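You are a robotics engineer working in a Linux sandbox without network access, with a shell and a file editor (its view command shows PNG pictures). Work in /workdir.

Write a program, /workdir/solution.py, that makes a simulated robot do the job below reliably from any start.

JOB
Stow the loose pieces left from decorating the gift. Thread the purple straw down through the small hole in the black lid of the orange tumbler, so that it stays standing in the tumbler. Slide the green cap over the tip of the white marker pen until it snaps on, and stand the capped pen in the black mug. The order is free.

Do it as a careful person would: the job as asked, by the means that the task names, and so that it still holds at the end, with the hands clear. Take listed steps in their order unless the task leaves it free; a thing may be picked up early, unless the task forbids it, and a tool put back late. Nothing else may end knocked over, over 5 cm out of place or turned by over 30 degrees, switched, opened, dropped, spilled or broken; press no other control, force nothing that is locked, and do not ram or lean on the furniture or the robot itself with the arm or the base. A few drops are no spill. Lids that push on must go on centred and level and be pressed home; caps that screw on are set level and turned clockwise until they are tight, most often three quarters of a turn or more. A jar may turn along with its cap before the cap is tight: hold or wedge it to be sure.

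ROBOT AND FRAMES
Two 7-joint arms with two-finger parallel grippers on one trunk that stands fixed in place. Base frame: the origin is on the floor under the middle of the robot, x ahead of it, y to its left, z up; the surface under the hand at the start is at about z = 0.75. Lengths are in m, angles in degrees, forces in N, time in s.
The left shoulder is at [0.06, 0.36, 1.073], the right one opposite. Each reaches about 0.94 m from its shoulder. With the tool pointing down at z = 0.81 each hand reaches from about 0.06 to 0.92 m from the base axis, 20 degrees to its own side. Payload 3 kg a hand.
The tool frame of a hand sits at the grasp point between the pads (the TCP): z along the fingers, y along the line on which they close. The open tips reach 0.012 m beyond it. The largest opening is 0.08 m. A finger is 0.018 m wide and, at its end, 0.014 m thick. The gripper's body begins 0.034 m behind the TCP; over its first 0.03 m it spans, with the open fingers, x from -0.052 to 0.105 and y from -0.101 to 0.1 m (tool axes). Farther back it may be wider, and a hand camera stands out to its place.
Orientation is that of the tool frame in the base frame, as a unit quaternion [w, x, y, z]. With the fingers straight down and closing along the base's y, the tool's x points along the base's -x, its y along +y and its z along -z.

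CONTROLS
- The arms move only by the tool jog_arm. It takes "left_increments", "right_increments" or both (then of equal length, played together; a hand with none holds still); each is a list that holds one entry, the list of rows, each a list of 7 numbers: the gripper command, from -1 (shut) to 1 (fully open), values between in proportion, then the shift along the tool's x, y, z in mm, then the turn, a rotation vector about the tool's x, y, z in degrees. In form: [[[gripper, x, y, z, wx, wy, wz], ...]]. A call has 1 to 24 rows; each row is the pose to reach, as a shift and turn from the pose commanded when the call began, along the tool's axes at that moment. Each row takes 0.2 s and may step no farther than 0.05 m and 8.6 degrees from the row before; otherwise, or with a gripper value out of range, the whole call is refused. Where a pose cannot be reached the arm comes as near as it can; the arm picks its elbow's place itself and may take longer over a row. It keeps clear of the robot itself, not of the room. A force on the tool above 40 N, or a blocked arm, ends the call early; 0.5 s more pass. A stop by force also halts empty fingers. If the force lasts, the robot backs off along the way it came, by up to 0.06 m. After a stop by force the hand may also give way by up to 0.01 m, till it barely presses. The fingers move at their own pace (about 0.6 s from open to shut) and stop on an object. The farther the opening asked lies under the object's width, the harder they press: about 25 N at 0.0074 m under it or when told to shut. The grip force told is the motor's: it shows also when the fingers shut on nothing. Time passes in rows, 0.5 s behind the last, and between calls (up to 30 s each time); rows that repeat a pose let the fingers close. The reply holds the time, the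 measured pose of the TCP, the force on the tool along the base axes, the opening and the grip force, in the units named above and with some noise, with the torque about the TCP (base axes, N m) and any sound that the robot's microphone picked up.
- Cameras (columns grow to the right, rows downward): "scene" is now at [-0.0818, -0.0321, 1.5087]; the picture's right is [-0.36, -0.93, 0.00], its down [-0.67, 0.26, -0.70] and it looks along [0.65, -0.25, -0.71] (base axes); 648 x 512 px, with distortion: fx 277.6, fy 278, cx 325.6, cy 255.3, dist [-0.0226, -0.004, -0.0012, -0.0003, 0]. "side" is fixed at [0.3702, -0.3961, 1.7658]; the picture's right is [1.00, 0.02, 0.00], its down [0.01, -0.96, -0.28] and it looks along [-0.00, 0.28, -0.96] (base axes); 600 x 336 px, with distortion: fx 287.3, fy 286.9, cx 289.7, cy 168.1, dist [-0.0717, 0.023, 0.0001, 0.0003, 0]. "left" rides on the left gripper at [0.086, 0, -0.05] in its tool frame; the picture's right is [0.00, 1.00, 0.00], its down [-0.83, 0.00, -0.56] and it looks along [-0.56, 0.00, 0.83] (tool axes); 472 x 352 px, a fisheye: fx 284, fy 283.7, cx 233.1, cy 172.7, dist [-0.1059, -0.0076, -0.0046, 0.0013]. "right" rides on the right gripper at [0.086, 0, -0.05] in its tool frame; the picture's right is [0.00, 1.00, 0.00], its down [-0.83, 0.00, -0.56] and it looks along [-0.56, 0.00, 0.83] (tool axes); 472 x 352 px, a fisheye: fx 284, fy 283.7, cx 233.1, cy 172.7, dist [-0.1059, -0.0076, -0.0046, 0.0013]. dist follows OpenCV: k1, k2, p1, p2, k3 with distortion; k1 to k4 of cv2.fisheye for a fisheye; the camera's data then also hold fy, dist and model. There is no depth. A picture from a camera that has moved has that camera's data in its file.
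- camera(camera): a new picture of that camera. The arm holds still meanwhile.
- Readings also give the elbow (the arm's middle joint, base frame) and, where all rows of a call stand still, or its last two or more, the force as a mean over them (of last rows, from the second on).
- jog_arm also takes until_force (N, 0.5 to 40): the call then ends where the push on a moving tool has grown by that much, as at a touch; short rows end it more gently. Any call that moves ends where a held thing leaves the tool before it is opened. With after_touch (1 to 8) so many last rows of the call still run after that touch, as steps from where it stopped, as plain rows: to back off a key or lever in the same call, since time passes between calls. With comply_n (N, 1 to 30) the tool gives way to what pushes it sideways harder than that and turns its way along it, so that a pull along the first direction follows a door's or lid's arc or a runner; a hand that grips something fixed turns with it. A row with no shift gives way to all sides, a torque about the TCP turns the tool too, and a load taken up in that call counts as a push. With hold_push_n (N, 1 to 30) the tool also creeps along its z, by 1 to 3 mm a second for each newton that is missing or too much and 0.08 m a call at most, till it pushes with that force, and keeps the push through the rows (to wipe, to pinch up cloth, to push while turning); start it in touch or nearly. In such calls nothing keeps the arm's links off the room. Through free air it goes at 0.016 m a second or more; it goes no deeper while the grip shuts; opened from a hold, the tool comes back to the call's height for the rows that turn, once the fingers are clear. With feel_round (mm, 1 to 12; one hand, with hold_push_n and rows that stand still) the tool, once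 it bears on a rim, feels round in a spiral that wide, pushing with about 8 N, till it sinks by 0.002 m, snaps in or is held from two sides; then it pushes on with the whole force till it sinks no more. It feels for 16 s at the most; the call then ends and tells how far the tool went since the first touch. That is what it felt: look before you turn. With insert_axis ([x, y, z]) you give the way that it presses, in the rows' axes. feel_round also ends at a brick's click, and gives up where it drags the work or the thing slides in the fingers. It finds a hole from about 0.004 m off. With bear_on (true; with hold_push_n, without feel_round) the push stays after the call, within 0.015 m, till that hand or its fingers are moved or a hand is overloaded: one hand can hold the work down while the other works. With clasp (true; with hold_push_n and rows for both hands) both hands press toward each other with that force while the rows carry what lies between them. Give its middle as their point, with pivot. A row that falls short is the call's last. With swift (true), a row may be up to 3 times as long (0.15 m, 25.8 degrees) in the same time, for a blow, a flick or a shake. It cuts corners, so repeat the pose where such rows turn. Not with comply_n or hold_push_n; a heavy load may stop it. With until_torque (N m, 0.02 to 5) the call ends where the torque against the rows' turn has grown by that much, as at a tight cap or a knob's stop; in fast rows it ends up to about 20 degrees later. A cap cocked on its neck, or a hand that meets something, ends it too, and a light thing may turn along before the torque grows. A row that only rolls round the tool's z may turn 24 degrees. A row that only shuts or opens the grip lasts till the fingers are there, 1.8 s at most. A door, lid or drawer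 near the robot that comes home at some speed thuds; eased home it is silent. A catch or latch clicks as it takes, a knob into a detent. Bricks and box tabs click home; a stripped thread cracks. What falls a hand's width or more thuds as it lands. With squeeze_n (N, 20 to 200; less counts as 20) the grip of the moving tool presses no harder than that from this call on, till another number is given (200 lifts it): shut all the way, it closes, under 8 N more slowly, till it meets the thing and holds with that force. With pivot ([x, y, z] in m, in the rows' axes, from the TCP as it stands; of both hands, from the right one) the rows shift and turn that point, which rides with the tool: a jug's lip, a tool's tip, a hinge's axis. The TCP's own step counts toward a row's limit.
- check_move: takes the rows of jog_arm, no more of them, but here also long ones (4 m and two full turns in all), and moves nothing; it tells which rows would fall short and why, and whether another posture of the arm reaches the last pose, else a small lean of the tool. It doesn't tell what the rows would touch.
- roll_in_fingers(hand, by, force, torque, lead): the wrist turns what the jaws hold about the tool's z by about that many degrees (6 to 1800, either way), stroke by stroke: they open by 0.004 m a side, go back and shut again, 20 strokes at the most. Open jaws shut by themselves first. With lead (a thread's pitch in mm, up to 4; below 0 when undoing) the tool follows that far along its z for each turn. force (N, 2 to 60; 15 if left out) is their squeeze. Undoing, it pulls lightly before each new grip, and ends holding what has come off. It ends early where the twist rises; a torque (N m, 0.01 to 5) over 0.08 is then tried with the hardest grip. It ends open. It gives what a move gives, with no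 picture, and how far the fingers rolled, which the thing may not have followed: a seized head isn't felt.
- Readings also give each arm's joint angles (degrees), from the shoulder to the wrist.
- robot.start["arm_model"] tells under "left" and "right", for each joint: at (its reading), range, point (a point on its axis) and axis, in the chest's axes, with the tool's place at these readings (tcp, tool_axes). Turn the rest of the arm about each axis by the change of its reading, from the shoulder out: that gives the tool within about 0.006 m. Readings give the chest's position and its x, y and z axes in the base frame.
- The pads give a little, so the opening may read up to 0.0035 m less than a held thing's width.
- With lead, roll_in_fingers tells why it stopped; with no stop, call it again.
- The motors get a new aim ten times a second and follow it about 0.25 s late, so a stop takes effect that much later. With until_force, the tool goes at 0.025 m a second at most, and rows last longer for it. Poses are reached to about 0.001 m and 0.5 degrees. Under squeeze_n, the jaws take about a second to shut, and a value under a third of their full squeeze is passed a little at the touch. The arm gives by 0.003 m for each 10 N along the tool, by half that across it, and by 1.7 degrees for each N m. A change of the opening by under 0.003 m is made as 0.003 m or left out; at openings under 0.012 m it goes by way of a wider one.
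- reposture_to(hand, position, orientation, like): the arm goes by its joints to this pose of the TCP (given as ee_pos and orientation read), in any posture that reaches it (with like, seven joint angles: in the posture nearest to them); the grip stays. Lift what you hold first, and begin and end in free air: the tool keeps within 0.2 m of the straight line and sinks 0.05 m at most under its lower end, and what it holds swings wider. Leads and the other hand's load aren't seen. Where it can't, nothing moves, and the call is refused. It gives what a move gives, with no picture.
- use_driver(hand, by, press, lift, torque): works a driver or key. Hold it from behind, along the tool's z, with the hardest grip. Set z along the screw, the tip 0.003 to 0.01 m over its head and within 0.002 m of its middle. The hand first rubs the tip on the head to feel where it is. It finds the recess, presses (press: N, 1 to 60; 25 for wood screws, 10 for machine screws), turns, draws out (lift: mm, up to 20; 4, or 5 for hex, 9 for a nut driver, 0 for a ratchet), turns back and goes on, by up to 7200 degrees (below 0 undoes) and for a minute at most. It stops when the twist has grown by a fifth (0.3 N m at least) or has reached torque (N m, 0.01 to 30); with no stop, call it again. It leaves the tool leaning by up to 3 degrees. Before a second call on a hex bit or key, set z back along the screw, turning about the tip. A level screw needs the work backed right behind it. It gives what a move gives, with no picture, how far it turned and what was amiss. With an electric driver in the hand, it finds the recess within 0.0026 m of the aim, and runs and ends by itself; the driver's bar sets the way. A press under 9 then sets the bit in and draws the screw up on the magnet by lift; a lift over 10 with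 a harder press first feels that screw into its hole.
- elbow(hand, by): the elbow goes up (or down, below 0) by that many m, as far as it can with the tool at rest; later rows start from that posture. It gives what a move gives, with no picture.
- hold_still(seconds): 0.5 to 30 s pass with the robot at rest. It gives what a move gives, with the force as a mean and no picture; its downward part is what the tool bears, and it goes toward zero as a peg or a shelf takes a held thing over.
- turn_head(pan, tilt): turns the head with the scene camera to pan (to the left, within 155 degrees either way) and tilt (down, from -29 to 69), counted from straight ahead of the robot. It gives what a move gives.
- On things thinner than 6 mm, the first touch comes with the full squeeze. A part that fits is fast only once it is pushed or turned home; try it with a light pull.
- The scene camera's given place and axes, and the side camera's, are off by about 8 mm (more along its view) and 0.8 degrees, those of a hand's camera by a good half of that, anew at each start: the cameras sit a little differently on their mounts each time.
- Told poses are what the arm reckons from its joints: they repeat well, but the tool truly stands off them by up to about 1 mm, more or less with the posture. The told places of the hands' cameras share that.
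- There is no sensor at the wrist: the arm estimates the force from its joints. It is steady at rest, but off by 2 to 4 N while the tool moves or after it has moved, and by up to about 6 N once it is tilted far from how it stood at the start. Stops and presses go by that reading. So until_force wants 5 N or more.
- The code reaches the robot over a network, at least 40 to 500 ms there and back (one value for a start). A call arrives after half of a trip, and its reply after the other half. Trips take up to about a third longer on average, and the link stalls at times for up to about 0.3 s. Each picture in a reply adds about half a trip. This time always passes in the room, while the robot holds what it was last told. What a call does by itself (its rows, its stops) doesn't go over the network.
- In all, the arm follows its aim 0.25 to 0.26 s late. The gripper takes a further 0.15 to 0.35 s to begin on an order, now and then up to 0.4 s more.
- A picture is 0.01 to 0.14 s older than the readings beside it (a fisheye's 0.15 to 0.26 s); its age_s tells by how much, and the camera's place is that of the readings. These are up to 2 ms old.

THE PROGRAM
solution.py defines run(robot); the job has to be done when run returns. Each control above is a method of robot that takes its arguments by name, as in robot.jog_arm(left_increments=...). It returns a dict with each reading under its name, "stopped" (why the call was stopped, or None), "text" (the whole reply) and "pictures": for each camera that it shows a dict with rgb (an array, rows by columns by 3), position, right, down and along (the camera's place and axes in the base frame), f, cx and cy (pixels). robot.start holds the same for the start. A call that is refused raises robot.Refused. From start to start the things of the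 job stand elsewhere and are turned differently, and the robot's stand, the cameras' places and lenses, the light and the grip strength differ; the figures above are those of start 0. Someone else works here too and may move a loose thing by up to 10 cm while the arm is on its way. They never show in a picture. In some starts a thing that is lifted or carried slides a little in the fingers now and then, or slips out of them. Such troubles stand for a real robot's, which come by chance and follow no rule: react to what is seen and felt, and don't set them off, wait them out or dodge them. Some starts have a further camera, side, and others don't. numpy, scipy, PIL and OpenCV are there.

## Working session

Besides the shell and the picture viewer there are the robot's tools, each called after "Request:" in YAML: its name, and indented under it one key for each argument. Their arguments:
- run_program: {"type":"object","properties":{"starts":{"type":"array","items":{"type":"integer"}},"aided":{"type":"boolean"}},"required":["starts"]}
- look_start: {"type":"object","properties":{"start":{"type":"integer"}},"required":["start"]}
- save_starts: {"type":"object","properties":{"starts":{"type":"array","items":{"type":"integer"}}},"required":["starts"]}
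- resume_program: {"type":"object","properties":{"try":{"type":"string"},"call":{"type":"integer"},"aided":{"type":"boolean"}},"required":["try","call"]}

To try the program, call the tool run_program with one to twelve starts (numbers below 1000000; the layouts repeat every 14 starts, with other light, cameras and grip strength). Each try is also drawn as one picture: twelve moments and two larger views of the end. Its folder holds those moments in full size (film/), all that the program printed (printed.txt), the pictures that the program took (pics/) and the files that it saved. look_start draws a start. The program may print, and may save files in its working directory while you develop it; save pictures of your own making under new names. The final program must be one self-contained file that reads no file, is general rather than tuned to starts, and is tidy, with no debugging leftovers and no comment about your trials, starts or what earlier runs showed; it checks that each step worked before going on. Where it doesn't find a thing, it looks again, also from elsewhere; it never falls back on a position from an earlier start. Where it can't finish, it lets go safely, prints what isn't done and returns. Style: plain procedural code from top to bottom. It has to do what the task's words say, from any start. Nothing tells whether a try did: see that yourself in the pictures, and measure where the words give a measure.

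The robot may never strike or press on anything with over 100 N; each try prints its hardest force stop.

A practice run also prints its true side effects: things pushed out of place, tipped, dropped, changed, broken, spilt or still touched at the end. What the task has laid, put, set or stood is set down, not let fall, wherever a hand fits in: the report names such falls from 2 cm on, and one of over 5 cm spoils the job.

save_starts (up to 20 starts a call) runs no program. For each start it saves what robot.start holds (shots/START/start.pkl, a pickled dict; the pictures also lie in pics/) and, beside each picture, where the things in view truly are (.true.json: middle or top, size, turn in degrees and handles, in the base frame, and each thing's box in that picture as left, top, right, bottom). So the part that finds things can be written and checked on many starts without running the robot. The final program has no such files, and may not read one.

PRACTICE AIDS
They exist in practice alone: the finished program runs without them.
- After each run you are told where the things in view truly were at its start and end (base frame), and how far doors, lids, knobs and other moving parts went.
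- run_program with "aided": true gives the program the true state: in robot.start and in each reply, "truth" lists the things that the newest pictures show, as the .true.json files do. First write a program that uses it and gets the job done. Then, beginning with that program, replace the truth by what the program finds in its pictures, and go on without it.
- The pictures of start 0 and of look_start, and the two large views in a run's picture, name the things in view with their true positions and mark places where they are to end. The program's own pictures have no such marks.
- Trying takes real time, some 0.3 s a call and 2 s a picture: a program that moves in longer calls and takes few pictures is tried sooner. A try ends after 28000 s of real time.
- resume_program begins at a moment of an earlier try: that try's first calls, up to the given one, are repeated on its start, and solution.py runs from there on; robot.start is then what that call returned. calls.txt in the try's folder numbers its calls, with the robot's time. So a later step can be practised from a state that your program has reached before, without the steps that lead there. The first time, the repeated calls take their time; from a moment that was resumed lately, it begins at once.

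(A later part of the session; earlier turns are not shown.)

```bash
cd /workdir && cat src/60_grasp.py
```

```text
# ------------------------------------------------- picking up and laying down

def length_of(thing):
    return SHAPES[thing["name"]][-1][1]


def reversed_rod(thing):
    return {**thing, "origin": point_on(thing, length_of(thing)), "axis": -thing["axis"]}


def placed(thing, position, frame):
    """A thing that is given in a tool's axes, in the base frame."""
    return {**thing, "origin": position + frame @ thing["origin"], "axis": frame @ thing["axis"]}


def in_hand(hand):
    """What the hand holds, with the play that flat pads leave it."""
    position, frame = tool_pose(hand)
    return {**placed(state["held"][hand], position, frame), "play": (position, frame, [0.005, 0.001, 0.005, 0.015, 0.12, 0.015])}


def note_held(hand, thing):
    position, frame = tool_pose(hand)
    state["held"][hand] = {"name": thing["name"], "origin": frame.T @ (thing["origin"] - position), "axis": frame.T @ thing["axis"]}


def note_gripped(hand, thing):
    """Notes a thing that the jaws have just shut on, and so drawn into their middle plane."""
    note_held(hand, thing)
    held = state["held"][hand]
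    distance = -held["origin"] @ held["axis"]
    axis = unit(held["axis"] * [1, 0, 1])
    held.update(origin=point_on(held, distance) * [1, 0, 1] - distance * axis, axis=axis)


def obstruction(points, thing=None):
    """How many points of each group no recent picture shows to be free, with only cloth or the thing behind them."""
    free = np.zeros(points.shape[:-1])
    for shot in state["shots"]:
        bare = shot["bare"].copy()
        if thing:
            line = project(shot, point_on(thing, np.linspace(0, length_of(thing), 12)[:, None]))
            width = 2 * (SHAPES[thing["name"]][0][2] + 0.004) / pixel_size(shot, middle_of(thing))[0]
            cv2.polylines(bare, [np.int32(line[line[:, 0] > -100])], False, 1.0, int(width) + 1)
        free = np.maximum(free, sample(bare, project(shot, points)))
    return np.sum((free < 0.5) & (points[..., 0] > state["edge"] + 0.04), axis=-1)


def gripper_points(position, frame):
    """Points round the lower part of a gripper and its camera, with a little room to spare."""
    body = [(x, y) for x in (-0.035, 0, 0.035) for y in np.linspace(-0.11, 0.11, 21)]
    body += [(x, y) for x in (-0.055, 0.05, 0.07, 0.09, 0.11) for y in (-0.028, 0, 0.028)]
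    fingers = [(x, y, 0.003) for x in (-0.01, 0, 0.01) for y in (-0.033, -0.026, -0.018, 0.018, 0.026, 0.033)]
    return position + np.array([(x, y, z) for x, y in body for z in (-0.032, -0.09)] + fingers) @ frame.T


def effort(poses, thing=None):
    """For each (hand, position, frame): 0 if it is easy, more where the arm strains or something is in the way."""
    strain = []
    for hand, position, frame in poses:
        arm = position - 0.21 * frame[:, 2] - SHOULDER[hand]
        reach = np.hypot(arm[0], arm[1])
        joint = SIDE[hand] * (wrist_yaw(hand, position, frame)[1] - 180 - bearing(arm))
        overturn = max(joint - 119, -209 - joint)
        strain.append(30 * (ramp(reach, 0.315, 0.295) + ramp(reach, 0.76, 0.8) + ramp(overturn, 37, 47))
                      + ramp(reach, 0.37, 0.31) + ramp(overturn, -20, 30))
    return np.array(strain) + 1.5 * obstruction(np.array([gripper_points(*pose[1:]) for pose in poses]), thing)


def working_grasps(thing):
    """The grasps that the job can go on from, each as (cost, hand, position, frame, thing)."""
    name = thing["name"]
    if thing["axis"][2] < -0.9:
        return [(abs(yaw - 180) / 90, "left", point_on(thing, CAP_GRIP), down_frame(yaw), thing) for yaw in range(0, 360, 15)]
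    if name == "straw":
        return [(0, "right", point_on(way, GRIP[name]) + 0.008 * UP, down_frame(bearing(way["axis"]), -7), way)
                for way in (thing, reversed_rod(thing))]
    return [((askew / 13) ** 2, "right", point_on(thing, GRIP[name]) + 0.004 * UP, down_frame(bearing(thing["axis"]) + askew), thing)
            for askew in range(-24, 25, 8)]


def passing_grasps(thing):
    """Grasps that only serve to carry the thing to a better place."""
    if thing["axis"][2] < -0.9:
        return [(DETOUR, "right", point_on(thing, CAP_GRIP), down_frame(yaw), thing) for yaw in range(0, 360, 30)]
    end = PEN_SHOULDER if thing["name"] == "pen" else length_of(thing)
    return [(DETOUR + 20 * abs(distance - end / 2) + (turn / 13) ** 2, hand,
             point_on(thing, distance) * [1, 1, 0] + (TABLE + 0.012) * UP, down_frame(bearing(thing["axis"]) + way + turn), thing)
            for hand in HANDS for distance in np.linspace(0.012, end - 0.012, 9) for way in (0, 180) for turn in (-16, 0, 16)]


def touch_down(robot, hand, position):
    """Lowers the hand toward a height where its fingertips would meet the table, till something touches."""
    stopped = glide(robot, hand, [position[0], position[1], TABLE + 0.007], step=0.0025, until_force=7)
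    expect(stopped, "the table isn't where it should be")


def pick_up(robot, thing):
    """Takes the thing by the easiest grasp. Returns the hand and whether the job can go on from that grasp."""
    working = working_grasps(thing)
    grasps = working + passing_grasps(thing)
    costs = np.array([grasp[0] + 100 * holding(grasp[1]) for grasp in grasps]) + effort([grasp[1:4] for grasp in grasps], thing)
    choice = next((index for index in np.argsort(costs)[:30] if costs[index] < 40 and in_reach(robot, *grasps[index][1:4])), None)
    expect(choice is not None, f"no hand can get at the {thing['name']}")
    _, hand, position, frame, thing = grasps[choice]
    dprint("grasp", thing["name"], hand, choice, len(working), position, bearing(frame[:, 0]), costs[choice], np.round(costs[:len(working)], 1))

    park(robot, OTHER[hand], position[1])
    state["grip"][hand] = 0.036 / 0.04 - 1
    move(robot, hand, [position[0], position[1], TRAVEL_HEIGHT], frame)
    move(robot, hand, position + 0.085 * UP, step=0.025)
    closer, = refine([look(robot, hand)], [on_table(thing)], (24, 12, 6, 3))
    dprint("closer", middle_of(closer) - middle_of(thing), closer["shares"])
    expect(closer["shares"][0] > 0.45, f"the {thing['name']} has been moved")
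    turn = turn_onto(thing["axis"], closer["axis"])
    position, frame = closer["origin"] + turn @ (position - thing["origin"]), turn @ frame

    move(robot, hand, position + 0.045 * UP, frame)
    if thing["axis"][2] < -0.9:
        move(robot, hand, position, step=0.005, until_force=8)
    else:
        move(robot, hand, position + 0.008 * UP, step=0.005, until_force=8)
        touch_down(robot, hand, position)
    set_gap(robot, hand, 0)
    note_gripped(hand, closer)
    if abs(finger_gap(hand) - 2 * SHAPES[thing["name"]][0][2] + 0.001) > 0.003:
        set_gap(robot, hand, 0.036)
    expect(holding(hand), f"the fingers missed the {thing['name']}")
    rise(robot, hand)
    return hand, choice < len(working)


def lay_down(robot, hand):
    """Sets the held thing down on bare cloth, where and how it is easy to take up again."""
    held = state["held"][hand]
    upright = abs(held["axis"][2]) > 0.8
    pitch = 0 if upright else np.clip(np.degrees(np.arctan(held["axis"][2] / held["axis"][0])), -10, 25)
    hanging = max(0.012, *(down_frame(0, pitch)[2] @ -point_on(held, end) for end in (0, length_of(held))))
    here, facing = state["aim"][hand]
    poses = [(hand, np.array([x, y, TABLE + hanging]), down_frame(yaw, pitch)) for x in (0.37, 0.43, 0.49)
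             for y in np.arange(-0.45, 0.46, 0.05) for yaw in range(0, 360, 30) if abs(y - here[1]) < 0.35]
    laid = [placed(held, *pose[1:]) for pose in poses]
    lines = np.array([point_on(thing, np.linspace(-0.02, length_of(held) + 0.02, 14)[:, None]) for thing in laid])
    lines[..., 2] = TABLE + 0.01
    costs = effort(poses) + [5 * np.linalg.norm(position[:2] - here[:2]) + angle_between(frame[:, 0], facing[:, 0]) / 120
                             for _, position, frame in poses]
    costs += 30 * ramp(lines[..., 0].min(axis=1) - state["edge"], 0.1, 0.02)
    costs += sum(obstruction(lines + 0.02 * heading(way)) for way in (0, 90, 180, 270))
    order = np.argsort(costs)[:80]
    for index in order:
        grasps = working_grasps(laid[index])
        costs[index] += np.min([grasp[0] for grasp in grasps] + effort([grasp[1:4] for grasp in grasps]))
    choice = next((index for index in order[np.argsort(costs[order])][:20] if in_reach(robot, *poses[index])), None)
    expect(choice is not None, f"there is no place for the {held['name']}")
    _, position, frame = poses[choice]
    dprint("lay", held, position, bearing(frame[:, 0]), costs[choice])

    park(robot, OTHER[hand], position[1])
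    rise(robot, hand)
    move(robot, hand, [position[0], position[1], max(TRAVEL_HEIGHT, state["aim"][hand][0][2])], frame)
    move(robot, hand, position + 0.06 * UP, step=0.025)
    touch_down(robot, hand, position)
    state["seen"][held["name"]] = middle_of(in_hand(hand))
    set_gap(robot, hand, 0.04)
    rise(robot, hand)


def fetch(robot, hand, name):
    """Gets the named thing into a grasp that the job can go on from, by way of a better place if need be."""
    for _ in range(3):
        taker, ready = pick_up(robot, find(robot, hand, name))
        if ready:
            return
        lay_down(robot, taker)
    raise RuntimeError(f"the {name} can't be gripped as it has to be")


def track(shots, hand):
    """A rough search for the held thing, in case it has slid or swung between the pads."""
    thing = in_hand(hand)
    pivot, frame, _ = thing["play"]
    shape = [(0.0, 0.06, 0.004, "purple")] if thing["name"] == "straw" else SHAPES[thing["name"]]
    grid = np.meshgrid(np.arange(-45.0, 46), [-1.2, 0, 1.2], np.arange(-0.03, 0.031, 0.003), np.arange(-0.008, 0.009, 0.004))
    swing, skew, slide, shift = (values.reshape(-1, 1) for values in grid)
    sideways = np.cross(frame[:, 1], thing["axis"])
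    turns = Rotation.from_rotvec(swing * frame[:, 1] + skew * sideways, degrees=True)
    origins = pivot + turns.apply(thing["origin"] - pivot + slide * thing["axis"] + shift * sideways)
    axes = turns.apply(thing["axis"])
    scores = sum(likeness(shot, shape, origins, axes) for shot in shots)
    best = np.argmax(scores - (np.abs(swing) / 400 + np.abs(skew) / 50 + 3 * np.abs(slide) + 6 * np.abs(shift))[:, 0])
    return {**thing, "origin": origins[best], "axis": axes[best]}


def measure_held(robot, lookers, search=True):
    """Looks with these hands' cameras at how the things sit in the fingers."""
    shots = [look(robot, hand) for hand in lookers]
    holders = [hand for hand in HANDS if holding(hand)]
    things = refine(shots, [track(shots, hand) if search else in_hand(hand) for hand in holders], (24, 12, 6, 3))
    for hand, thing in zip(holders, things):
        note_held(hand, thing)
        dprint("held", hand, state["held"][hand], thing["shares"])
        expect(thing["shares"].max() > 0.35, f"the {thing['name']} can't be made out in the fingers")


def steer(robot, hand, distance, place, direction=None, step=0.004, **options):
    """Brings the point at this distance along the held thing to a place, and the thing's axis to a direction."""
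    thing, position = in_hand(hand), tool_pose(hand)[0]
    askew = direction is not None and angle_between(thing["axis"], direction) > 0.7
    turn = turn_onto(thing["axis"], direction) if askew else np.eye(3)
    shift = place - turn @ (point_on(thing, distance) - position) - position
    aim = state["aim"][hand]
    stopped = glide(robot, hand, aim[0] + shift, turn @ aim[1], step, **options)
    expect(holding(hand), f"the {thing['name']} slipped out")
    return stopped


def line_up(robot, hand, distance, place, direction):
    """Steers till the arm's own readings put the point on the line through place along direction."""
    for _ in range(4):
        if np.linalg.norm(across(point_on(in_hand(hand), distance) - place, direction)) < 0.0004:
            break
        steer(robot, hand, distance, place, until_force=7)
```

```bash
cd /workdir && cat src/70_pen.py src/80_straw.py src/90_run.py src/dev.py
```

```text
# ----------------------------------------------------------------- the pen

def hold_out(robot, way):
    """The right hand holds its thing out toward the left one, slanting upward, beside the tumbler."""
    lid = state["seen"].get("lid", np.array([0.45, 0.0, LID_TOP]))
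    place = np.array([np.clip(lid[0] - 0.02, 0.39, 0.47), np.clip(lid[1] + 0.2, 0.1, 0.3), TABLE + (0.2 if way > 0 else 0.23)])
    frame = frame_of([0, 1, -1], way * SLANT)
    park(robot, "left", place[1])
    rise(robot, "right")
    move(robot, "right", place + 0.03 * UP, frame)
    move(robot, "right", place, turn_onto(frame @ state["held"]["right"]["axis"], way * SLANT) @ frame)
    move(robot, "left", place + 0.19 * SLANT, frame_of(-SLANT, [-1, 0, 0]))


def bring_cap(robot, distance, step=0.004, **options):
    """Puts the cap's mouth on the pen's axis, at this distance from the pen's tail."""
    pen = in_hand("right")
    stopped = steer(robot, "left", CAP_LENGTH, point_on(pen, distance), -pen["axis"], step, **options)
    expect(holding("right"), "the pen slipped out")
    return stopped


def mouth_offset():
    """Where the cap's mouth is: how far along the pen, and how far off its axis."""
    pen = in_hand("right")
    offset = point_on(in_hand("left"), CAP_LENGTH) - pen["origin"]
    return offset @ pen["axis"], np.linalg.norm(across(offset, pen["axis"]))


def room_between_hands():
    """The space left between the left gripper's body and the right one's camera once the cap is home."""
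    pen, cap = state["held"]["right"], state["held"]["left"]
    body = PEN_SHOULDER + point_on(cap, CAP_LENGTH) @ cap["axis"] + 0.037
    return body - (np.array([0.105, 0, -0.055]) - pen["origin"]) @ pen["axis"]


def slide_cap_on(robot):
    """Both hands' cameras watch the joint, from two sides, while the cap goes over the nib and the neck."""
    hold_out(robot, 1)
    measure_held(robot, HANDS)
    dprint("room", room_between_hands())
    for hand, sound in (("left", abs(state["held"]["left"]["axis"][0]) < 0.35), ("right", room_between_hands() > 0.002)):
        if not sound:
            park(robot, "left")
            lay_down(robot, hand)
        expect(sound, "a part has slid too far in the fingers")
    bring_cap(robot, PEN_TIP + 0.02, step=0.015)
    bring_cap(robot, PEN_TIP + 0.005, until_force=8)
    measure_held(robot, HANDS)
    dprint("mouth", mouth_offset())
    bring_cap(robot, PEN_TIP + 0.003, until_force=8)
    for _ in range(7):
        bring_cap(robot, PEN_NECK + 0.003, until_force=8)
        measure_held(robot, HANDS, search=False)
        dprint("mouth", mouth_offset())
        if mouth_offset()[1] < 0.0015:
            pen = in_hand("right")
            line_up(robot, "left", CAP_LENGTH, point_on(pen, PEN_NECK + 0.002), pen["axis"])
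            steer(robot, "left", CAP_LENGTH, point_on(pen, PEN_SHOULDER), step=0.002, until_force=8)
            dprint("pushed", mouth_offset())
            if mouth_offset()[0] < PEN_NECK - 0.01:
                state["capped"] = True
                return
    raise RuntimeError("the cap won't go over the pen's neck")


def press_cap_home(robot):
    """Pushes the cap on in short steps till it is heard to snap."""
    for _ in range(6):
        if "snap" not in state["heard"]:
            glide(robot, "left", state["aim"]["left"][0] + 0.003 * in_hand("left")["axis"], step=0.001, until_force=14)
            expect(holding("left") and holding("right"), "a part slipped out")
    expect("snap" in state["heard"], "the cap didn't snap on")
    state["snapped"] = True


def leave_pen_to_left_hand(robot):
    state["held"]["left"]["name"] = "capped pen" if state["capped"] else "cap"
    set_gap(robot, "right", 0.04)
    back_off(robot, "right", 0.07)
    park(robot, "right")


def hand_over(robot):
    """The left hand takes the cap, with or without the pen in it, end on from the right hand."""
    state["grip"]["left"] = 0.034 / 0.04 - 1
    hold_out(robot, -1)
    for distance in (-0.06, -0.02):
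        measure_held(robot, HANDS)
        thing = in_hand("right")
        move(robot, "left", point_on(thing, distance), frame_of(thing["axis"], [-1, 0, 0]), step=0.015)
    measure_held(robot, HANDS, search=False)
    thing = in_hand("right")
    move(robot, "left", point_on(thing, -0.015), frame_of(thing["axis"], [-1, 0, 0]))
    move(robot, "left", point_on(thing, CAP_GRIP), step=0.004, until_force=8)
    set_gap(robot, "left", 0)
    note_gripped("left", thing)
    if finger_gap("left") < 0.014:
        set_gap(robot, "left", 0.034)
    expect(holding("left"), "the left hand missed the cap")
    if state["capped"] and not state["snapped"]:
        press_cap_home(robot)
    leave_pen_to_left_hand(robot)


def take_cap(robot):
    """A standing cap is taken from above; one that lies is picked up by the right hand and passed on."""
    if holding("right") and state["held"]["right"]["name"] == "pen":
        lay_down(robot, "right")
    if not holding("right"):
        fetch(robot, "left", "capped pen" if state["capped"] else "cap")
    if holding("right"):
        hand_over(robot)


def stands_in(shot, name, foot, radius, tilt):
    """How well a shot shows the top of the named thing, with its foot within radius of a place and leaning up to tilt."""
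    grid = np.meshgrid(np.linspace(0, radius, 4), np.arange(0.0, 360, 30), np.linspace(0, tilt, 14), np.arange(0.0, 360, 8))
    off, off_way, lean, lean_way = (values.ravel() for values in grid)
    axes = heading(lean_way) * np.sin(np.radians(lean))[:, None] + UP * np.cos(np.radians(lean))[:, None]
    tops = foot + off[:, None] * heading(off_way) + axes * SHAPES[name][-1][1]
    _, _, width, colour = SHAPES[name][0]
    return likeness(shot, [(0.0, 0.04, width, colour)], tops, -axes).max()


def pen_is_in_mug(robot):
    mug = state["seen"]["mug"]
    scores = []
    for aside in (0.07, -0.07):
        shot = hover(robot, "left", mug + [0, aside, 0], 0.38)
        scores.append(stands_in(shot, "capped pen", mug * [1, 1, 0] + MUG_FLOOR * UP, 0.028, 36))
    dprint("in mug", scores)
    return min(scores) > 0.7


def stand_pen_in_mug(robot):
    """Lowers the pen to the mug's floor, opens, and leaves sideways so that the pen can't come along."""
    if "mug" not in state["seen"]:
        find(robot, "left", "mug")
    for _ in range(5):
        mug = state["seen"]["mug"]
        poses = [("left", mug + 0.038 * UP, down_frame(yaw)) for yaw in (180, 160, 200, 135, 225, 110, 250)]
        frame = poses[np.argmin(effort(poses) + 0.5 * np.arange(len(poses)))][2]
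        move(robot, "left", mug + 0.15 * UP, frame, step=0.03)
        shot = look(robot, "left")
        pen, = refine([shot], [track([shot], "left")], (24, 12, 6, 3))
        expect(pen["shares"][0] > 0.35, "the pen can't be made out in the fingers")
        note_held("left", pen)
        match = spot(shot, "mug")
        dprint("mug", match, state["held"]["left"], pen["shares"])
        if match["rating"] < 0.35:
            find(robot, "left", "mug")
            continue
        state["seen"]["mug"] = match["origin"]
        if np.linalg.norm(match["origin"] - mug) < 0.015:
            break
    else:
        raise RuntimeError("the mug doesn't stay in view")
    centre = state["seen"]["mug"] * [1, 1, 0]
    steer(robot, "left", CAPPED_LENGTH, centre + (MUG_RIM + 0.015) * UP, -UP)
    touched = steer(robot, "left", CAPPED_LENGTH, centre + (MUG_FLOOR - 0.008) * UP, step=0.005, until_force=7)
    dprint("tail", point_on(in_hand("left"), CAPPED_LENGTH), touched)
    expect(touched and point_on(in_hand("left"), CAPPED_LENGTH)[2] < MUG_FLOOR + 0.012, "the pen didn't reach the mug's floor")
    set_gap(robot, "left", 0.06)
    position, frame = state["aim"]["left"]
    move(robot, "left", position + 0.065 * frame[:, 0], step=0.008)
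    look(robot, "left")
    rise(robot, "left")


def stow_pen(robot):
    if not holding("left"):
        if state["snapped"] and not holding("right") and "mug" in state["seen"] and pen_is_in_mug(robot):
            return
        take_cap(robot)
    if not state["snapped"]:
        if not holding("right"):
            fetch(robot, "right", "pen")
        slide_cap_on(robot)
        press_cap_home(robot)
        leave_pen_to_left_hand(robot)
    stand_pen_in_mug(robot)
    expect(pen_is_in_mug(robot), "the pen isn't in the mug")


# --------------------------------------------------------------- the straw

def view_lid(robot, way):
    """The left hand's camera looks at the lid from this side, from above and well clear of the straw."""
    hole = state["seen"]["lid"]
    glide(robot, "left", *viewing_pose(hole + 0.02 * UP, hole + 0.18 * UP + 0.21 * heading(way)))
    return look(robot, "left")


def straw_is_in_tumbler(robot, ways):
    scores = []
    for way in ways:
        shot = view_lid(robot, way)
        lid = spot(shot, "lid")
        foot = lid["origin"] * [1, 1, 0] + TUMBLER_FLOOR * UP if lid["rating"] > 0.4 else None
        scores.append(0 if foot is None else stands_in(shot, "straw", foot, 0.004, 3))
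    dprint("in tumbler", scores)
    return min(scores) > 0.6


def hold_straw_upright(robot):
    """Carries the straw over the tumbler, hanging from the level right hand. Returns the way that the hand points."""
    hole = state["seen"]["lid"]
    yaw = next((yaw for yaw in (90, 105) if np.linalg.norm((hole - 0.22 * heading(yaw) - SHOULDER["right"])[:2]) > 0.31), 120)
    park(robot, "left")
    move(robot, "right", [max(hole[0], 0.42), hole[1] - 0.28, TABLE + 0.3], down_frame(yaw))
    move(robot, "right", hole - 0.15 * heading(yaw) + 0.25 * UP, down_frame(yaw, 83))
    steer(robot, "right", 0.0, hole + 0.035 * UP, UP, step=0.025)
    return yaw


def measure_straw(shots):
    """Fits the straw and the lid together in both shots. Returns how far the tip is from over the hole."""
    lid = max((spot(shot, "lid") for shot in shots), key=lambda match: match["rating"])
    expect(lid["rating"] > 0.4, "the lid isn't in view")
    straw, lid = refine(shots, [track(shots, "right"), on_table(lid)], (10, 5, 3, 3))
    dprint("straw", straw["origin"], straw["axis"], straw["shares"], "lid", lid["origin"], lid["shares"], lid["rating"])
    state["seen"]["lid"] = lid["origin"]
    expect(straw["shares"].min() > 0.15, "the straw isn't in view")
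    note_held("right", straw)
    return np.linalg.norm((straw["origin"] - lid["origin"])[:2])


def thread_straw(robot, ways):
    """Lines the tip up over the hole from two sides, and goes down once it is seen to have gone in."""
    for _ in range(8):
        ways.reverse()
        off = measure_straw([view_lid(robot, way) for way in ways])
        hole, straw = state["seen"]["lid"], in_hand("right")
        if off > 0.002 or angle_between(straw["axis"], UP) > 1.2 or straw["origin"][2] > hole[2] + 0.015:
            steer(robot, "right", 0.0, hole + 0.025 * UP, UP, step=0.01) if off > 0.008 else None
            steer(robot, "right", 0.0, hole + 0.009 * UP, UP, until_force=7)
            continue
        steer(robot, "right", 0.0, hole + 0.004 * UP, step=0.002, until_force=7)
        line_up(robot, "right", 0.0, hole + 0.004 * UP, UP)
        dprint("tip", in_hand("right")["origin"] - hole)
        blocked = steer(robot, "right", 0.0, hole - 0.014 * UP, step=0.0015, until_force=6)
        if not blocked and straw_passes_hole(robot):
            return
        steer(robot, "right", 0.0, in_hand("right")["origin"] * [1, 1, 0] + (hole[2] + 0.012) * UP)
    raise RuntimeError("the straw won't go into the hole")


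def straw_passes_hole(robot):
    shot = look(robot, "left")
    hole = state["seen"]["lid"]
    straw, lid = refine([shot], [in_hand("right"), on_table({"name": "lid", "origin": hole, "axis": UP})], (12, 6, 3))
    crossing = point_on(straw, (hole[2] - straw["origin"][2]) / straw["axis"][2])
    sideways = unit(np.cross(UP, hole - shot["place"]))
    dprint("passes", (crossing - lid["origin"]) @ sideways, lid["origin"] - hole, straw["shares"], lid["shares"])
    return (straw["shares"][0] > 0.12 and lid["shares"][0] > 0.4 and abs((crossing - lid["origin"]) @ sideways) < 0.003
            and np.linalg.norm(lid["origin"] - hole) < 0.01)


def lower_straw(robot):
    """Down to the tumbler's floor, or as far as the gripper stays clear of the lid; then the hand opens and leaves."""
    hole = state["seen"]["lid"] * [1, 1, 0]
    steer(robot, "right", 0.0, hole + (LID_TOP - 0.08) * UP, step=0.005, until_force=7)
    expect(straw_passes_hole(robot), "the straw is not in the hole")
    lowest = in_hand("right")["origin"][2] - (tool_pose("right")[0][2] - LID_TOP - 0.031)
    steer(robot, "right", 0.0, hole + max(TUMBLER_FLOOR, lowest) * UP, step=0.005, until_force=7)
    dprint("bottom", in_hand("right")["origin"], lowest)
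    expect(in_hand("right")["origin"][2] < TUMBLER_FLOOR + 0.04, "the straw is stuck")
    set_gap(robot, "right", 0.024)
    back_off(robot, "right", 0.07)
    rise(robot, "right", TABLE + 0.3)


def stow_straw(robot):
    ways = [70, 130]
    if not holding("right"):
        untwist(robot, "right")
        find(robot, "left", "lid")
        if state["threaded"] and straw_is_in_tumbler(robot, ways):
            return
        fetch(robot, "right", "straw")
    yaw = hold_straw_upright(robot)
    ways = [yaw - 20, yaw + 40]
    thread_straw(robot, ways)
    state["threaded"] = True
    lower_straw(robot)
    expect(straw_is_in_tumbler(robot, ways[::-1]), "the straw doesn't stand in the tumbler")


# ----------------------------------------------------------------- the job

def untwist(robot, hand):
    """Brings an arm whose elbow has swung far round back to its usual posture, at its own side."""
    park(robot, hand)
    joints = state["reading"][hand + "_joint angles"]
    if max(abs(joints[0]), abs(joints[2])) > 35:
        position, frame = state["aim"][hand]
        x, y, z, w = Rotation.from_matrix(frame).as_quat()
        try:
            state["reading"] = robot.reposture_to(hand=hand, position=[float(value) for value in position],
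                                                  orientation=[float(value) for value in (w, x, y, z)],
                                                  like=[0, -15, 0, 145, 0, 50, 0])
        except robot.Refused:
            state["reading"] = robot.elbow(hand=hand, by=0.2)
        state["aim"][hand] = tool_pose(hand)


def regroup(robot):
    """After a setback: notes what was lost, takes the hands apart, and lifts them straight up."""
    state["reading"] = robot.hold_still(seconds=1)
    for hand in HANDS:
        if state["grip"][hand] == -1 and not holding(hand):
            state["seen"][state["held"][hand]["name"]] = tool_pose(hand)[0]
            set_gap(robot, hand, 0.04)
    together = np.linalg.norm(tool_pose("left")[0] - tool_pose("right")[0]) < 0.2
    if together and holding("left") and holding("right") and state["snapped"]:
        leave_pen_to_left_hand(robot)
    elif together and not (holding("right") and state["held"]["right"]["name"] == "straw"):
        state["capped"] = state["snapped"] or (state["capped"] and not holding("left"))
        back_off(robot, "left", 0.08)
    if holding("right") and state["held"]["right"]["name"] == "straw" and abs(in_hand("right")["axis"][2]) > 0.8:
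        rise(robot, "right", TABLE + 0.45)
    for hand in HANDS:
        rise(robot, hand, TABLE + 0.27)


def attempt(robot, step):
    """Runs a step. Tells whether it went through, and prints why if it didn't."""
    try:
        step(robot)
        return True
    except (RuntimeError, robot.Refused) as trouble:
        print("Setback:", trouble)
        return False


def get_ready(robot):
    for hand in HANDS:
        calibrate(robot, hand)
    survey(robot)


def empty_hands(robot):
    for hand in HANDS:
        if holding(hand):
            lay_down(robot, hand)


def withdraw(robot):
    for hand in HANDS:
        rise(robot, hand, TABLE + 0.3)
        park(robot, hand)


def run(robot):
    state.update(reading=robot.start, heard="", shots=[], seen={}, held={}, edge=0.25,
                 capped=False, snapped=False, threaded=False,
                 grip={hand: 1.0 for hand in HANDS}, mount={hand: np.zeros(6) for hand in HANDS})
    state["aim"] = {hand: tool_pose(hand) for hand in HANDS}
    attempt(robot, get_ready)
    for job, failure in ((stow_pen, "the capped pen is not in the mug"), (stow_straw, "the straw is not in the tumbler")):
        for _ in range(TRIES):
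            if attempt(robot, job):
                break
            attempt(robot, regroup)
        else:
            print("Not done:", failure)
            attempt(robot, empty_hands)
    attempt(robot, withdraw)


# ---- dev only
import pickle as _pk, time as _t, builtins as _b
_log=open('log.txt','w')
def dprint(*a):
    _b.print(*a,file=_log,flush=True)
class _Proxy:
    def __init__(s,r):
        s.r=r; s.start=r.start; s.Refused=r.Refused; s.calls=[('start',{},r.start)]; s.n=0
    def __getattr__(s,name):
        f=getattr(s.r,name)
        def g(**kw):
            r=f(**kw)
            s.calls.append((name,kw,r))
            if name!='check_move': s.n+=1
            if name=='jog_arm':
                h='left' if 'left_increments' in kw else 'right'
                extra={k:str(v)[:60] for k,v in r.items() if not k.startswith(('left_','right_','chest','head','text','pictures','truth','clock','stopped in')) and 'joints allow' not in k and v is not None}
                dprint(f"  #{s.n} {r['clock']}",h[0],len(kw[h+'_increments'][0]),r[h+'_ee_pos'],'F',r[h+'_wrist_force'],'gap',r[h+'_finger_gap'],np.round(r[h+'_joint angles']).astype(int),{k:v for k,v in kw.items() if 'incr' not in k} or '',extra or '')
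            elif name=='camera':
                dprint(f'  #{s.n} camera',kw['camera'],'idx',len(s.calls)-1,[(t['name'][-4:],t['centre'],t['yaw'],t['tilt']) for t in r.get('truth',[]) if t['name'] in('marker pen','marker cap','straw')] or '')
            elif name=='check_move':
                dprint('  check',r['text'][:150])
            else: dprint(f'  #{s.n}',name,kw,r.get('right_joint angles'))
            return r
        return g
_run=run
def run(robot):
    np.set_printoptions(precision=4,suppress=True,linewidth=200)
    globals()['print']=lambda *a:(dprint(*a),_b.print(*a))
    p=_Proxy(robot)
    try: _run(p)
    finally: _pk.dump(p.calls,open('calls.pkl','wb'))
```

```bash
cd /workdir && cat lg.sh off.py mont.py crop.py && ls runs && ./lg.sh 009_start2 220 | head -80
```

```text
#!/bin/bash
# lg.sh run : notes only
grep -v '^  #\|^  check' runs/$1/log.txt | sed "s/array(//g; s/np.float64//g; s/'name': //g; s/'play.*'shares'/ sh/" | cut -c1-${2:-230}
import pickle,glob,time
for f in sorted(glob.glob('src/[1-9]*.py')): exec(open(f).read())
np.set_printoptions(precision=4,suppress=True,linewidth=200)
def load(run):
    C=pickle.load(open(f'runs/{run}/calls.pkl','rb')); out={}; last=None; T={}
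    for n,kw,r in C[::-1]:
        for t in r.get('truth',[]):
            if 'centre' in t: T[t['name']]=t
            elif t['name']=='mug': T['mugtop']={'centre':t['top']}
    for i,(n,kw,r) in enumerate(C):
        if 'left_ee_pos' in r: last=r
        if n=='camera' and kw['camera'] in('left','right'):
            for t in r.get('truth',[]):
                if 'centre' in t: T[t['name']]=t
                elif t['name']=='mug': T['mugtop']={'centre':t['top']}
            out[r.get('tag',i)]=dict(pic=r['pictures'][kw['camera']],hand=kw['camera'],reading=last,truth=dict(T))
    return out
def draw(shot,edge_list,reach=3,sc=2,extra=()):
    im=cv2.resize(shot['rgb'][:,:,::-1].astype('uint8'),None,fx=sc,fy=sc,interpolation=cv2.INTER_CUBIC)
    for pts,outw,col in edge_list:
        planes,w=find_edges(shot,pts,outw,col,reach)
        err=np.sum((pts-shot['place'])@shot['axes']*planes,1)
        for p,e,ww in zip(project(shot,pts),err,w):
            c=(255,0,0) if ww<.3 else (0,255,0) if abs(e)<1.5 else (0,0,255)
            cv2.circle(im,tuple(int(v) for v in np.round(((p+.5)*sc-.5)*4)),5,c,-1,cv2.LINE_AA,2)
    for p in extra: cv2.circle(im,tuple(int(v) for v in np.round(((project(shot,p)+.5)*sc-.5))),3,(255,0,255),-1)
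    return im
def save(ims,cols,name='v/m.png'):
    ims=list(ims)
    while len(ims)%cols: ims.append(np.zeros_like(ims[0]))
    cv2.imwrite(name,np.vstack([np.hstack(ims[i:i+cols]) for i in range(0,len(ims),cols)]))
def pose_of(d,hand=None):
    state['reading']=d['reading']; return tool_pose(hand or d['hand'])
def tc(d,n): return np.array(d['truth'][n]['centre'])

def mounts(D):
    M={}
    for h in HANDS:
        best=(0,None)
        for d in [d for d in D.values() if d['hand']==h][:1]:
            state['reading']=d['reading']; sh=shot_of(d['pic']); e=finger_outline(h)
            v,(q,)=fit(lambda own:[(remounted(sh,own),*e)],[0.005]*3+[0.007]*3,(30,15,6,3,3))
            if q>best[0]: best=(q,v)
        M[h]=best[1]; M[h+'q']=best[0]
    return M
TN={'pen':'marker pen','cap':'marker cap','straw':'straw','mug':'mugtop','lid':'tumbler lid'}
import sys,pickle,cv2,numpy as np
# usage: mont.py cols scale run:tag|idx,...  
cols=int(sys.argv[1]); sc=float(sys.argv[2]); ims=[]
for a in sys.argv[3:]:
    d,names=a.split(':'); 
    for n in names.split(','):
        if n.startswith('f') and n[1:].isdigit():
            import glob; im=cv2.imread(sorted(glob.glob(f'runs/{d}/film/*'))[int(n[1:])])
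        elif n.startswith('p') and n[1:].isdigit():
            import glob; im=cv2.imread(glob.glob(f'runs/{d}/pics/{int(n[1:]):03d}_*.png')[0])
        else:
            C=pickle.load(open(f'runs/{d}/calls.pkl','rb'))
            r=C[int(n)][2] if n.isdigit() else [c[2] for c in C if c[2].get('tag')==n][0]
            im=list(r['pictures'].values())[0]['rgb'][:,:,::-1]
        im=cv2.resize(im,(int(472*sc),int(352*sc)),interpolation=cv2.INTER_CUBIC).copy()
        cv2.putText(im,d[-4:]+' '+n,(5,15),0,0.5,(255,255,255),1); ims.append(im)
while len(ims)%cols: ims.append(np.zeros_like(ims[0]))
cv2.imwrite('v/m.png',np.vstack([np.hstack(ims[i:i+cols]) for i in range(0,len(ims),cols)]))
import sys,pickle,cv2,numpy as np
# crop.py cols scale gamma run:tag:x0,y0,w,h ...
cols=int(sys.argv[1]); sc=float(sys.argv[2]); g=float(sys.argv[3]); ims=[]
for a in sys.argv[4:]:
    d,n,b=a.split(':'); x,y,w,h=map(int,b.split(','))
    C=pickle.load(open(f'runs/{d}/calls.pkl','rb'))
    r=C[int(n)][2] if n.isdigit() else [c[2] for c in C if c[2].get('tag')==n][0]
    im=list(r['pictures'].values())[0]['rgb'][y:y+h,x:x+w,::-1]
    im=(255*(im/255)**g).astype('uint8')
    ims.append(cv2.resize(im,None,fx=sc,fy=sc,interpolation=cv2.INTER_CUBIC))
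while len(ims)%cols: ims.append(np.zeros_like(ims[0]))
cv2.imwrite('v/m.png',np.vstack([np.hstack(ims[i:i+cols]) for i in range(0,len(ims),cols)]))
002_start0
003_start0
004_start0
005_start0
005_start2
006_start12
007_start3
007_start4
007_start5
007_start7
008_start14
008_start15
008_start16
008_start20
008_start22
008_start23
008_start24
008_start25
009_start2
009_start3
grasp cap left 12 24 [0.4171 0.2594 0.788 ] 180.0 0.0 [5.  3.3 1.7 4.5 7.3 4.2 5.5 5.3 3.7 3.5 3.3 0.2 0.  1.7 0.3 3.5 8.2 3.8 5.6 6.1 5.  7.9 9.3 4.8]
closer [-0.0003 -0.0001  0.    ] [0.913]
grasp pen right 3 7 [0.3998 0.2064 0.7626] 91.17560312150012 0.9772556718939046 [ 3.4 26.1  1.4  1.   1.2  2.2  3.9]
closer [-0.0003 -0.0004 -0.0001] [0.9321]
Setback: the right hand was stopped (stopped in row 6 (right hand): the force on the tool changed by as much as was asked; the commanded pose now lies on the row's line, as far along as the tool got)
grasp pen right 3 7 [0.4011 0.2058 0.7626] 90.90914911433846 0.9801606359188395 [3.4 3.2 1.4 1.  1.2 2.2 3.9]
closer [-0.0013 -0.     -0.    ] [0.9368]
Setback: the right hand was stopped (stopped in row 6 (right hand): the force on the tool changed by as much as was asked; the commanded pose now lies on the row's line, as far along as the tool got)
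grasp pen right 3 7 [0.4003 0.2056 0.7626] 90.56982049275659 0.987856673748833 [3.4 3.1 2.6 1.  1.2 2.2 3.9]
closer [-0.0008  0.     -0.0001] [0.9296]
Setback: the right hand was stopped (stopped in row 6 (right hand): the force on the tool changed by as much as was asked; the commanded pose now lies on the row's line, as far along as the tool got)
Not done: the capped pen is not in the mug
lay {'cap', 'origin': [-0.    ,  0.    , -0.0087]), 'axis': [-0.,  0.,  1.])} [0.43   0.45   0.7883] 180.0 0.4002900854420457
grasp straw right 81 2 [ 0.3702 -0.2634  0.762 ] -106.89092750122155 6.751936813648745 [31.   2.2]
closer [0.0006 0.0019 0.    ] [0.8611]
lay {'straw', 'origin': [-0.1149,  0.    ,  0.0089]), 'axis': [ 1.    ,  0.    , -0.0012])} [ 0.43  -0.25   0.762] -90.00000000000001 0.43890589819692666
grasp straw right 0 2 [ 0.4301 -0.3459  0.762 ] -90.33630554240779 1.5 [1.5 6.5]
closer [ 0.0004  0.0005 -0.    ] [1.]
straw [0.4494 0.0071 0.957 ] [ 0.004  -0.0399  0.9992] [0.5556 0.5694] lid [ 0.4491 -0.0001  0.9272] [0.8633 0.9178] 0.8695637935145795
straw [0.4485 0.0017 0.9363] [ 0.0008 -0.0066  1.    ] [0.6893 0.6667] lid [ 0.4489 -0.0002  0.9272] [0.9722 0.8594] 0.9051742901404699
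tip [0.     0.0006 0.0038]
passes 0.0003721390743388918 [ 0.0003 -0.0007  0.0001] [0.6788] [0.8517]
passes -0.00043151375847184074 [ 0.0003 -0.0007  0.0001] [0.5677] [0.9089]
bottom [ 0.4492 -0.0004  0.7545] 0.7515084727033361
in tumbler [np.float32(0.7309433), np.float32(0.738142)]
```

```bash
cd /workdir && grep -v "^  check" runs/009_start2/log.txt | cut -c1-260 | head -60; ls runs/009_start2 runs/009_start2/film | head -40; python3 mont.py 3 1 009_start2:f3,f4,f5
```

```text
  #1 2.5 l 9 [0.3396, 0.4199, 0.9903] F [0.5, -0.6, 0.8] gap 0.0799 [ -2 -19  -6 149  -6  82  -5]  
  #2 camera left idx 2 [('traw', [0.37, -0.263, 0.754], 73.0, 0), (' pen', [0.399, 0.229, 0.758], 1.0, 90), (' cap', [0.417, 0.26, 0.773], -90.0, 0)]
  #3 5.5 r 10 [0.34, -0.4208, 0.9901] F [-1.4, -0.3, -1.5] gap 0.0799 [  4 -19 -13 149  -8  83  -4]  
  #4 camera right idx 4 [('traw', [0.37, -0.263, 0.754], 73.0, 0), (' pen', [0.399, 0.229, 0.758], 1.0, 90), (' cap', [0.417, 0.26, 0.773], -90.0, 0)]
  #5 8.3 l 9 [0.4259, 0.2002, 1.1458] F [0.6, 0.0, -0.2] gap 0.0799 [ 10 -18  10 124   8  90  17]  
  #6 camera left idx 6 [('traw', [0.37, -0.263, 0.754], 73.0, 0), (' pen', [0.399, 0.229, 0.758], 1.0, 90), (' cap', [0.417, 0.26, 0.773], -90.0, 0)]
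  #7 11.2 r 9 [0.4262, -0.2001, 1.1453] F [-1.6, -0.9, 0.2] gap 0.0799 [ 16 -18   4 124   7  90  18]  
  #8 camera right idx 8 [('traw', [0.37, -0.263, 0.754], 73.0, 0), (' pen', [0.399, 0.229, 0.758], 1.0, 90), (' cap', [0.417, 0.26, 0.773], -90.0, 0)]
  #9 18.7 r 8 [0.4098, -0.4199, 0.99] F [0.4, -0.4, 0.8] gap 0.0799 [  3 -28 -14 159  -8  49  -4]  
  #10 20.4 l 5 [0.4146, 0.2583, 0.9985] F [0.9, -0.6, -0.3] gap 0.0799 [  7 -12   6 140   7  74  10]  
  #11 camera left idx 11 [('traw', [0.37, -0.263, 0.754], 73.0, 0), (' pen', [0.399, 0.229, 0.758], 1.0, 90), (' cap', [0.417, 0.26, 0.773], -90.0, 0)]
grasp cap left 12 24 [0.4171 0.2594 0.788 ] 180.0 0.0 [5.  3.3 1.7 4.5 7.3 4.2 5.5 5.3 3.7 3.5 3.3 0.2 0.  1.7 0.3 3.5 8.2 3.8 5.6 6.1 5.  7.9 9.3 4.8]
  #12 23.0 l 5 [0.4171, 0.2591, 0.99] F [1.0, -1.1, -1.3] gap 0.0359 [  7 -25   9 157   5  48  12]  
  #13 24.9 l 6 [0.4168, 0.2592, 0.873] F [0.4, -0.4, -1.1] gap 0.0359 [  6  -6  10 161   2  25  14]  
  #14 camera left idx 15 [('traw', [0.37, -0.263, 0.754], 73.0, 0), (' pen', [0.399, 0.229, 0.758], 1.0, 90), (' cap', [0.417, 0.26, 0.773], -90.0, 0)]
closer [-0.0003 -0.0001  0.    ] [0.913]
  #15 26.4 l 2 [0.4164, 0.2593, 0.8333] F [0.8, -0.1, -1.0] gap 0.0359 [  5   2  10 161  -1  16  16]  
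  #16 29.3 l 11 [0.4168, 0.2591, 0.7883] F [1.2, -0.6, -0.6] gap 0.0359 [  8  12   6 160  -8   8  22] {'until_force': 8} 
  #17 31.2 l 3 [0.4168, 0.2591, 0.7883] F [1.3, -0.7, -0.5] gap 0.0174 [  8  12   6 160  -8   8  22]  
  #18 33.9 l 10 [0.4164, 0.2597, 0.9902] F [-0.1, -0.4, -0.6] gap 0.0174 [  6 -25  10 157   6  48  11]  
  #19 36.2 l 8 [0.4091, 0.5278, 1.0296] F [0.5, -0.7, -1.5] gap 0.0174 [-11 -26 -14 151  -7  55 -20]  
  #20 40.6 r 18 [0.3968, 0.2275, 0.9986] F [-0.9, 0.3, 0.2] gap 0.0799 [40 37 21 77  8 81 56]  
  #21 camera right idx 22 [('traw', [0.37, -0.263, 0.754], 73.0, 0), (' pen', [0.399, 0.229, 0.758], 1.0, 90), (' cap', [0.41, 0.528, 1.012], -90.0, 0)]
grasp pen right 3 7 [0.3998 0.2064 0.7626] 91.17560312150012 0.9772556718939046 [ 3.4 26.1  1.4  1.   1.2  2.2  3.9]
  #22 45.3 r 14 [0.3989, 0.2067, 0.9902] F [0.1, -0.1, -0.2] gap 0.0363 [114  53 -75  95  53  75 119]  
  #23 47.4 r 7 [0.3995, 0.206, 0.8476] F [0.4, 0.0, -0.6] gap 0.0363 [110  61 -63  97  61  64 115]  
  #24 camera right idx 26 [('traw', [0.37, -0.263, 0.754], 73.0, 0), (' pen', [0.399, 0.229, 0.758], 1.0, 90), (' cap', [0.41, 0.528, 1.012], -90.0, 0)]
closer [-0.0003 -0.0004 -0.0001] [0.9321]
  #25 49.1 r 3 [0.3989, 0.2064, 0.8074] F [0.5, 0.2, -0.8] gap 0.0363 [108  65 -60  96  64  61 114]  
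  #26 51.0 r 9 [0.3994, 0.207, 0.7916] F [-0.7, -0.3, 0.3] gap 0.0363 [107  66 -59  96  65  59 114] {'until_force': 8} {'stopped': 'stopped in row 6 (right hand): the force on the tool changed'}
Setback: the right hand was stopped (stopped in row 6 (right hand): the force on the tool changed by as much as was asked; the commanded pose now lies on the row's line, as far along as the tool got)
  #27 hold_still {'seconds': 1} [107.5, 65.7, -59.0, 96.1, 65.2, 59.2, 114.1]
  #28 55.6 r 11 [0.4003, 0.2061, 1.0201] F [-0.9, -0.8, 0.1] gap 0.0363 [115  53 -79  93  53  79 119]  
  #29 59.0 r 14 [0.3978, 0.2291, 0.9987] F [-1.2, -0.5, -1.0] gap 0.0363 [ 88  48 -53  73  52  96  36]  
  #30 camera right idx 32 [('traw', [0.37, -0.263, 0.754], 73.0, 0), (' pen', [0.399, 0.229, 0.758], 1.0, 90), (' cap', [0.41, 0.528, 1.012], -90.0, 0)]
grasp pen right 3 7 [0.4011 0.2058 0.7626] 90.90914911433846 0.9801606359188395 [3.4 3.2 1.4 1.  1.2 2.2 3.9]
  #31 63.7 r 14 [0.402, 0.2047, 0.9898] F [0.8, -0.5, 0.0] gap 0.0363 [114  54 -76  94  55  77 118]  
  #32 65.8 r 7 [0.4009, 0.205, 0.8477] F [0.5, -0.8, 0.5] gap 0.0363 [111  64 -66  97  64  66 114]  
  #33 camera right idx 36 [('traw', [0.37, -0.263, 0.754], 73.0, 0), (' pen', [0.399, 0.229, 0.758], 1.0, 90), (' cap', [0.41, 0.528, 1.012], -90.0, 0)]
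closer [-0.0013 -0.     -0.    ] [0.9368]
  #34 67.5 r 3 [0.3992, 0.2045, 0.8075] F [1.5, -0.8, 0.0] gap 0.0363 [109  66 -62  96  66  62 114]  
  #35 69.3 r 9 [0.3995, 0.2054, 0.7919] F [0.1, -0.1, -0.1] gap 0.0363 [108  68 -61  96  68  62 113] {'until_force': 8} {'stopped': 'stopped in row 6 (right hand): the force on the tool changed'}
Setback: the right hand was stopped (stopped in row 6 (right hand): the force on the tool changed by as much as was asked; the commanded pose now lies on the row's line, as far along as the tool got)
  #36 hold_still {'seconds': 1} [108.6, 67.8, -61.4, 95.8, 68.1, 61.6, 113.4]
  #37 74.7 r 11 [0.3991, 0.2054, 1.0207] F [-0.7, -0.2, 0.0] gap 0.0363 [115  54 -80  93  54  80 119]  
  #38 79.0 r 14 [0.3986, 0.2289, 0.9989] F [-0.2, -1.5, -0.4] gap 0.0363 [ 88  49 -54  73  52  96  35]  
  #39 camera right idx 42 [('traw', [0.37, -0.263, 0.754], 73.0, 0), (' pen', [0.399, 0.229, 0.758], 1.0, 90), (' cap', [0.41, 0.527, 1.012], -90.0, 0)]
grasp pen right 3 7 [0.4003 0.2056 0.7626] 90.56982049275659 0.987856673748833 [3.4 3.1 2.6 1.  1.2 2.2 3.9]
  #40 83.6 r 14 [0.4004, 0.2055, 0.99] F [0.2, 1.0, -1.0] gap 0.0363 [115  55 -77  94  55  77 118]  
  #41 85.7 r 7 [0.3998, 0.2052, 0.8477] F [1.6, 0.2, -0.8] gap 0.0363 [111  64 -66  97  65  66 115]  
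  #42 camera right idx 46 [('traw', [0.37, -0.263, 0.754], 73.0, 0), (' pen', [0.399, 0.229, 0.758], 1.0, 90), (' cap', [0.41, 0.527, 1.012], -90.0, 0)]
closer [-0.0008  0.     -0.0001] [0.9296]
  #43 87.5 r 3 [0.3999, 0.205, 0.8072] F [-0.5, -0.7, -0.7] gap 0.0363 [109  67 -63  96  67  63 114]  
  #44 89.5 r 9 [0.3989, 0.2055, 0.7888] F [-1.1, -1.7, -1.4] gap 0.0363 [109  69 -62  96  69  61 114] {'until_force': 8} {'stopped': 'stopped in row 6 (right hand): the force on the tool changed'}
Setback: the right hand was stopped (stopped in row 6 (right hand): the force on the tool changed by as much as was asked; the commanded pose now lies on the row's line, as far along as the tool got)
  #45 hold_still {'seconds': 1} [108.9, 68.6, -61.7, 95.7, 68.8, 61.5, 113.1]
  #46 94.0 r 11 [0.4007, 0.2056, 1.0206] F [0.8, 0.1, -0.8] gap 0.0363 [115  53 -79  93  53  79 119]  
Not done: the capped pen is not in the mug
lay {'name': 'cap', 'origin': array([-0.    ,  0.    , -0.0087]), 'axis': array([-0.,  0.,  1.])} [0.43   0.45   0.7883] 180.0 0.4002900854420457
  #47 100.4 r 17 [0.4156, -0.4199, 0.9923] F [-0.5, 0.4, -0.3] gap 0.0363 [ 131   34 -139  157   26   54  -30]  
runs/009_start2:
calls.pkl
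calls.txt
film
film.png
log.txt
pics
printed.txt
solution.py

runs/009_start2/film:
00_0s.png
01_19s.png
02_31s.png
03_53s.png
04_71s.png
05_91s.png
06_102s.png
07_128s.png
08_155s.png
09_187s.png
10_210s.png
11_246s.png
```

```bash
cd /workdir && python3 mont.py 2 1.5 009_start2:6,11,22,26
```

```text
(no output)
```

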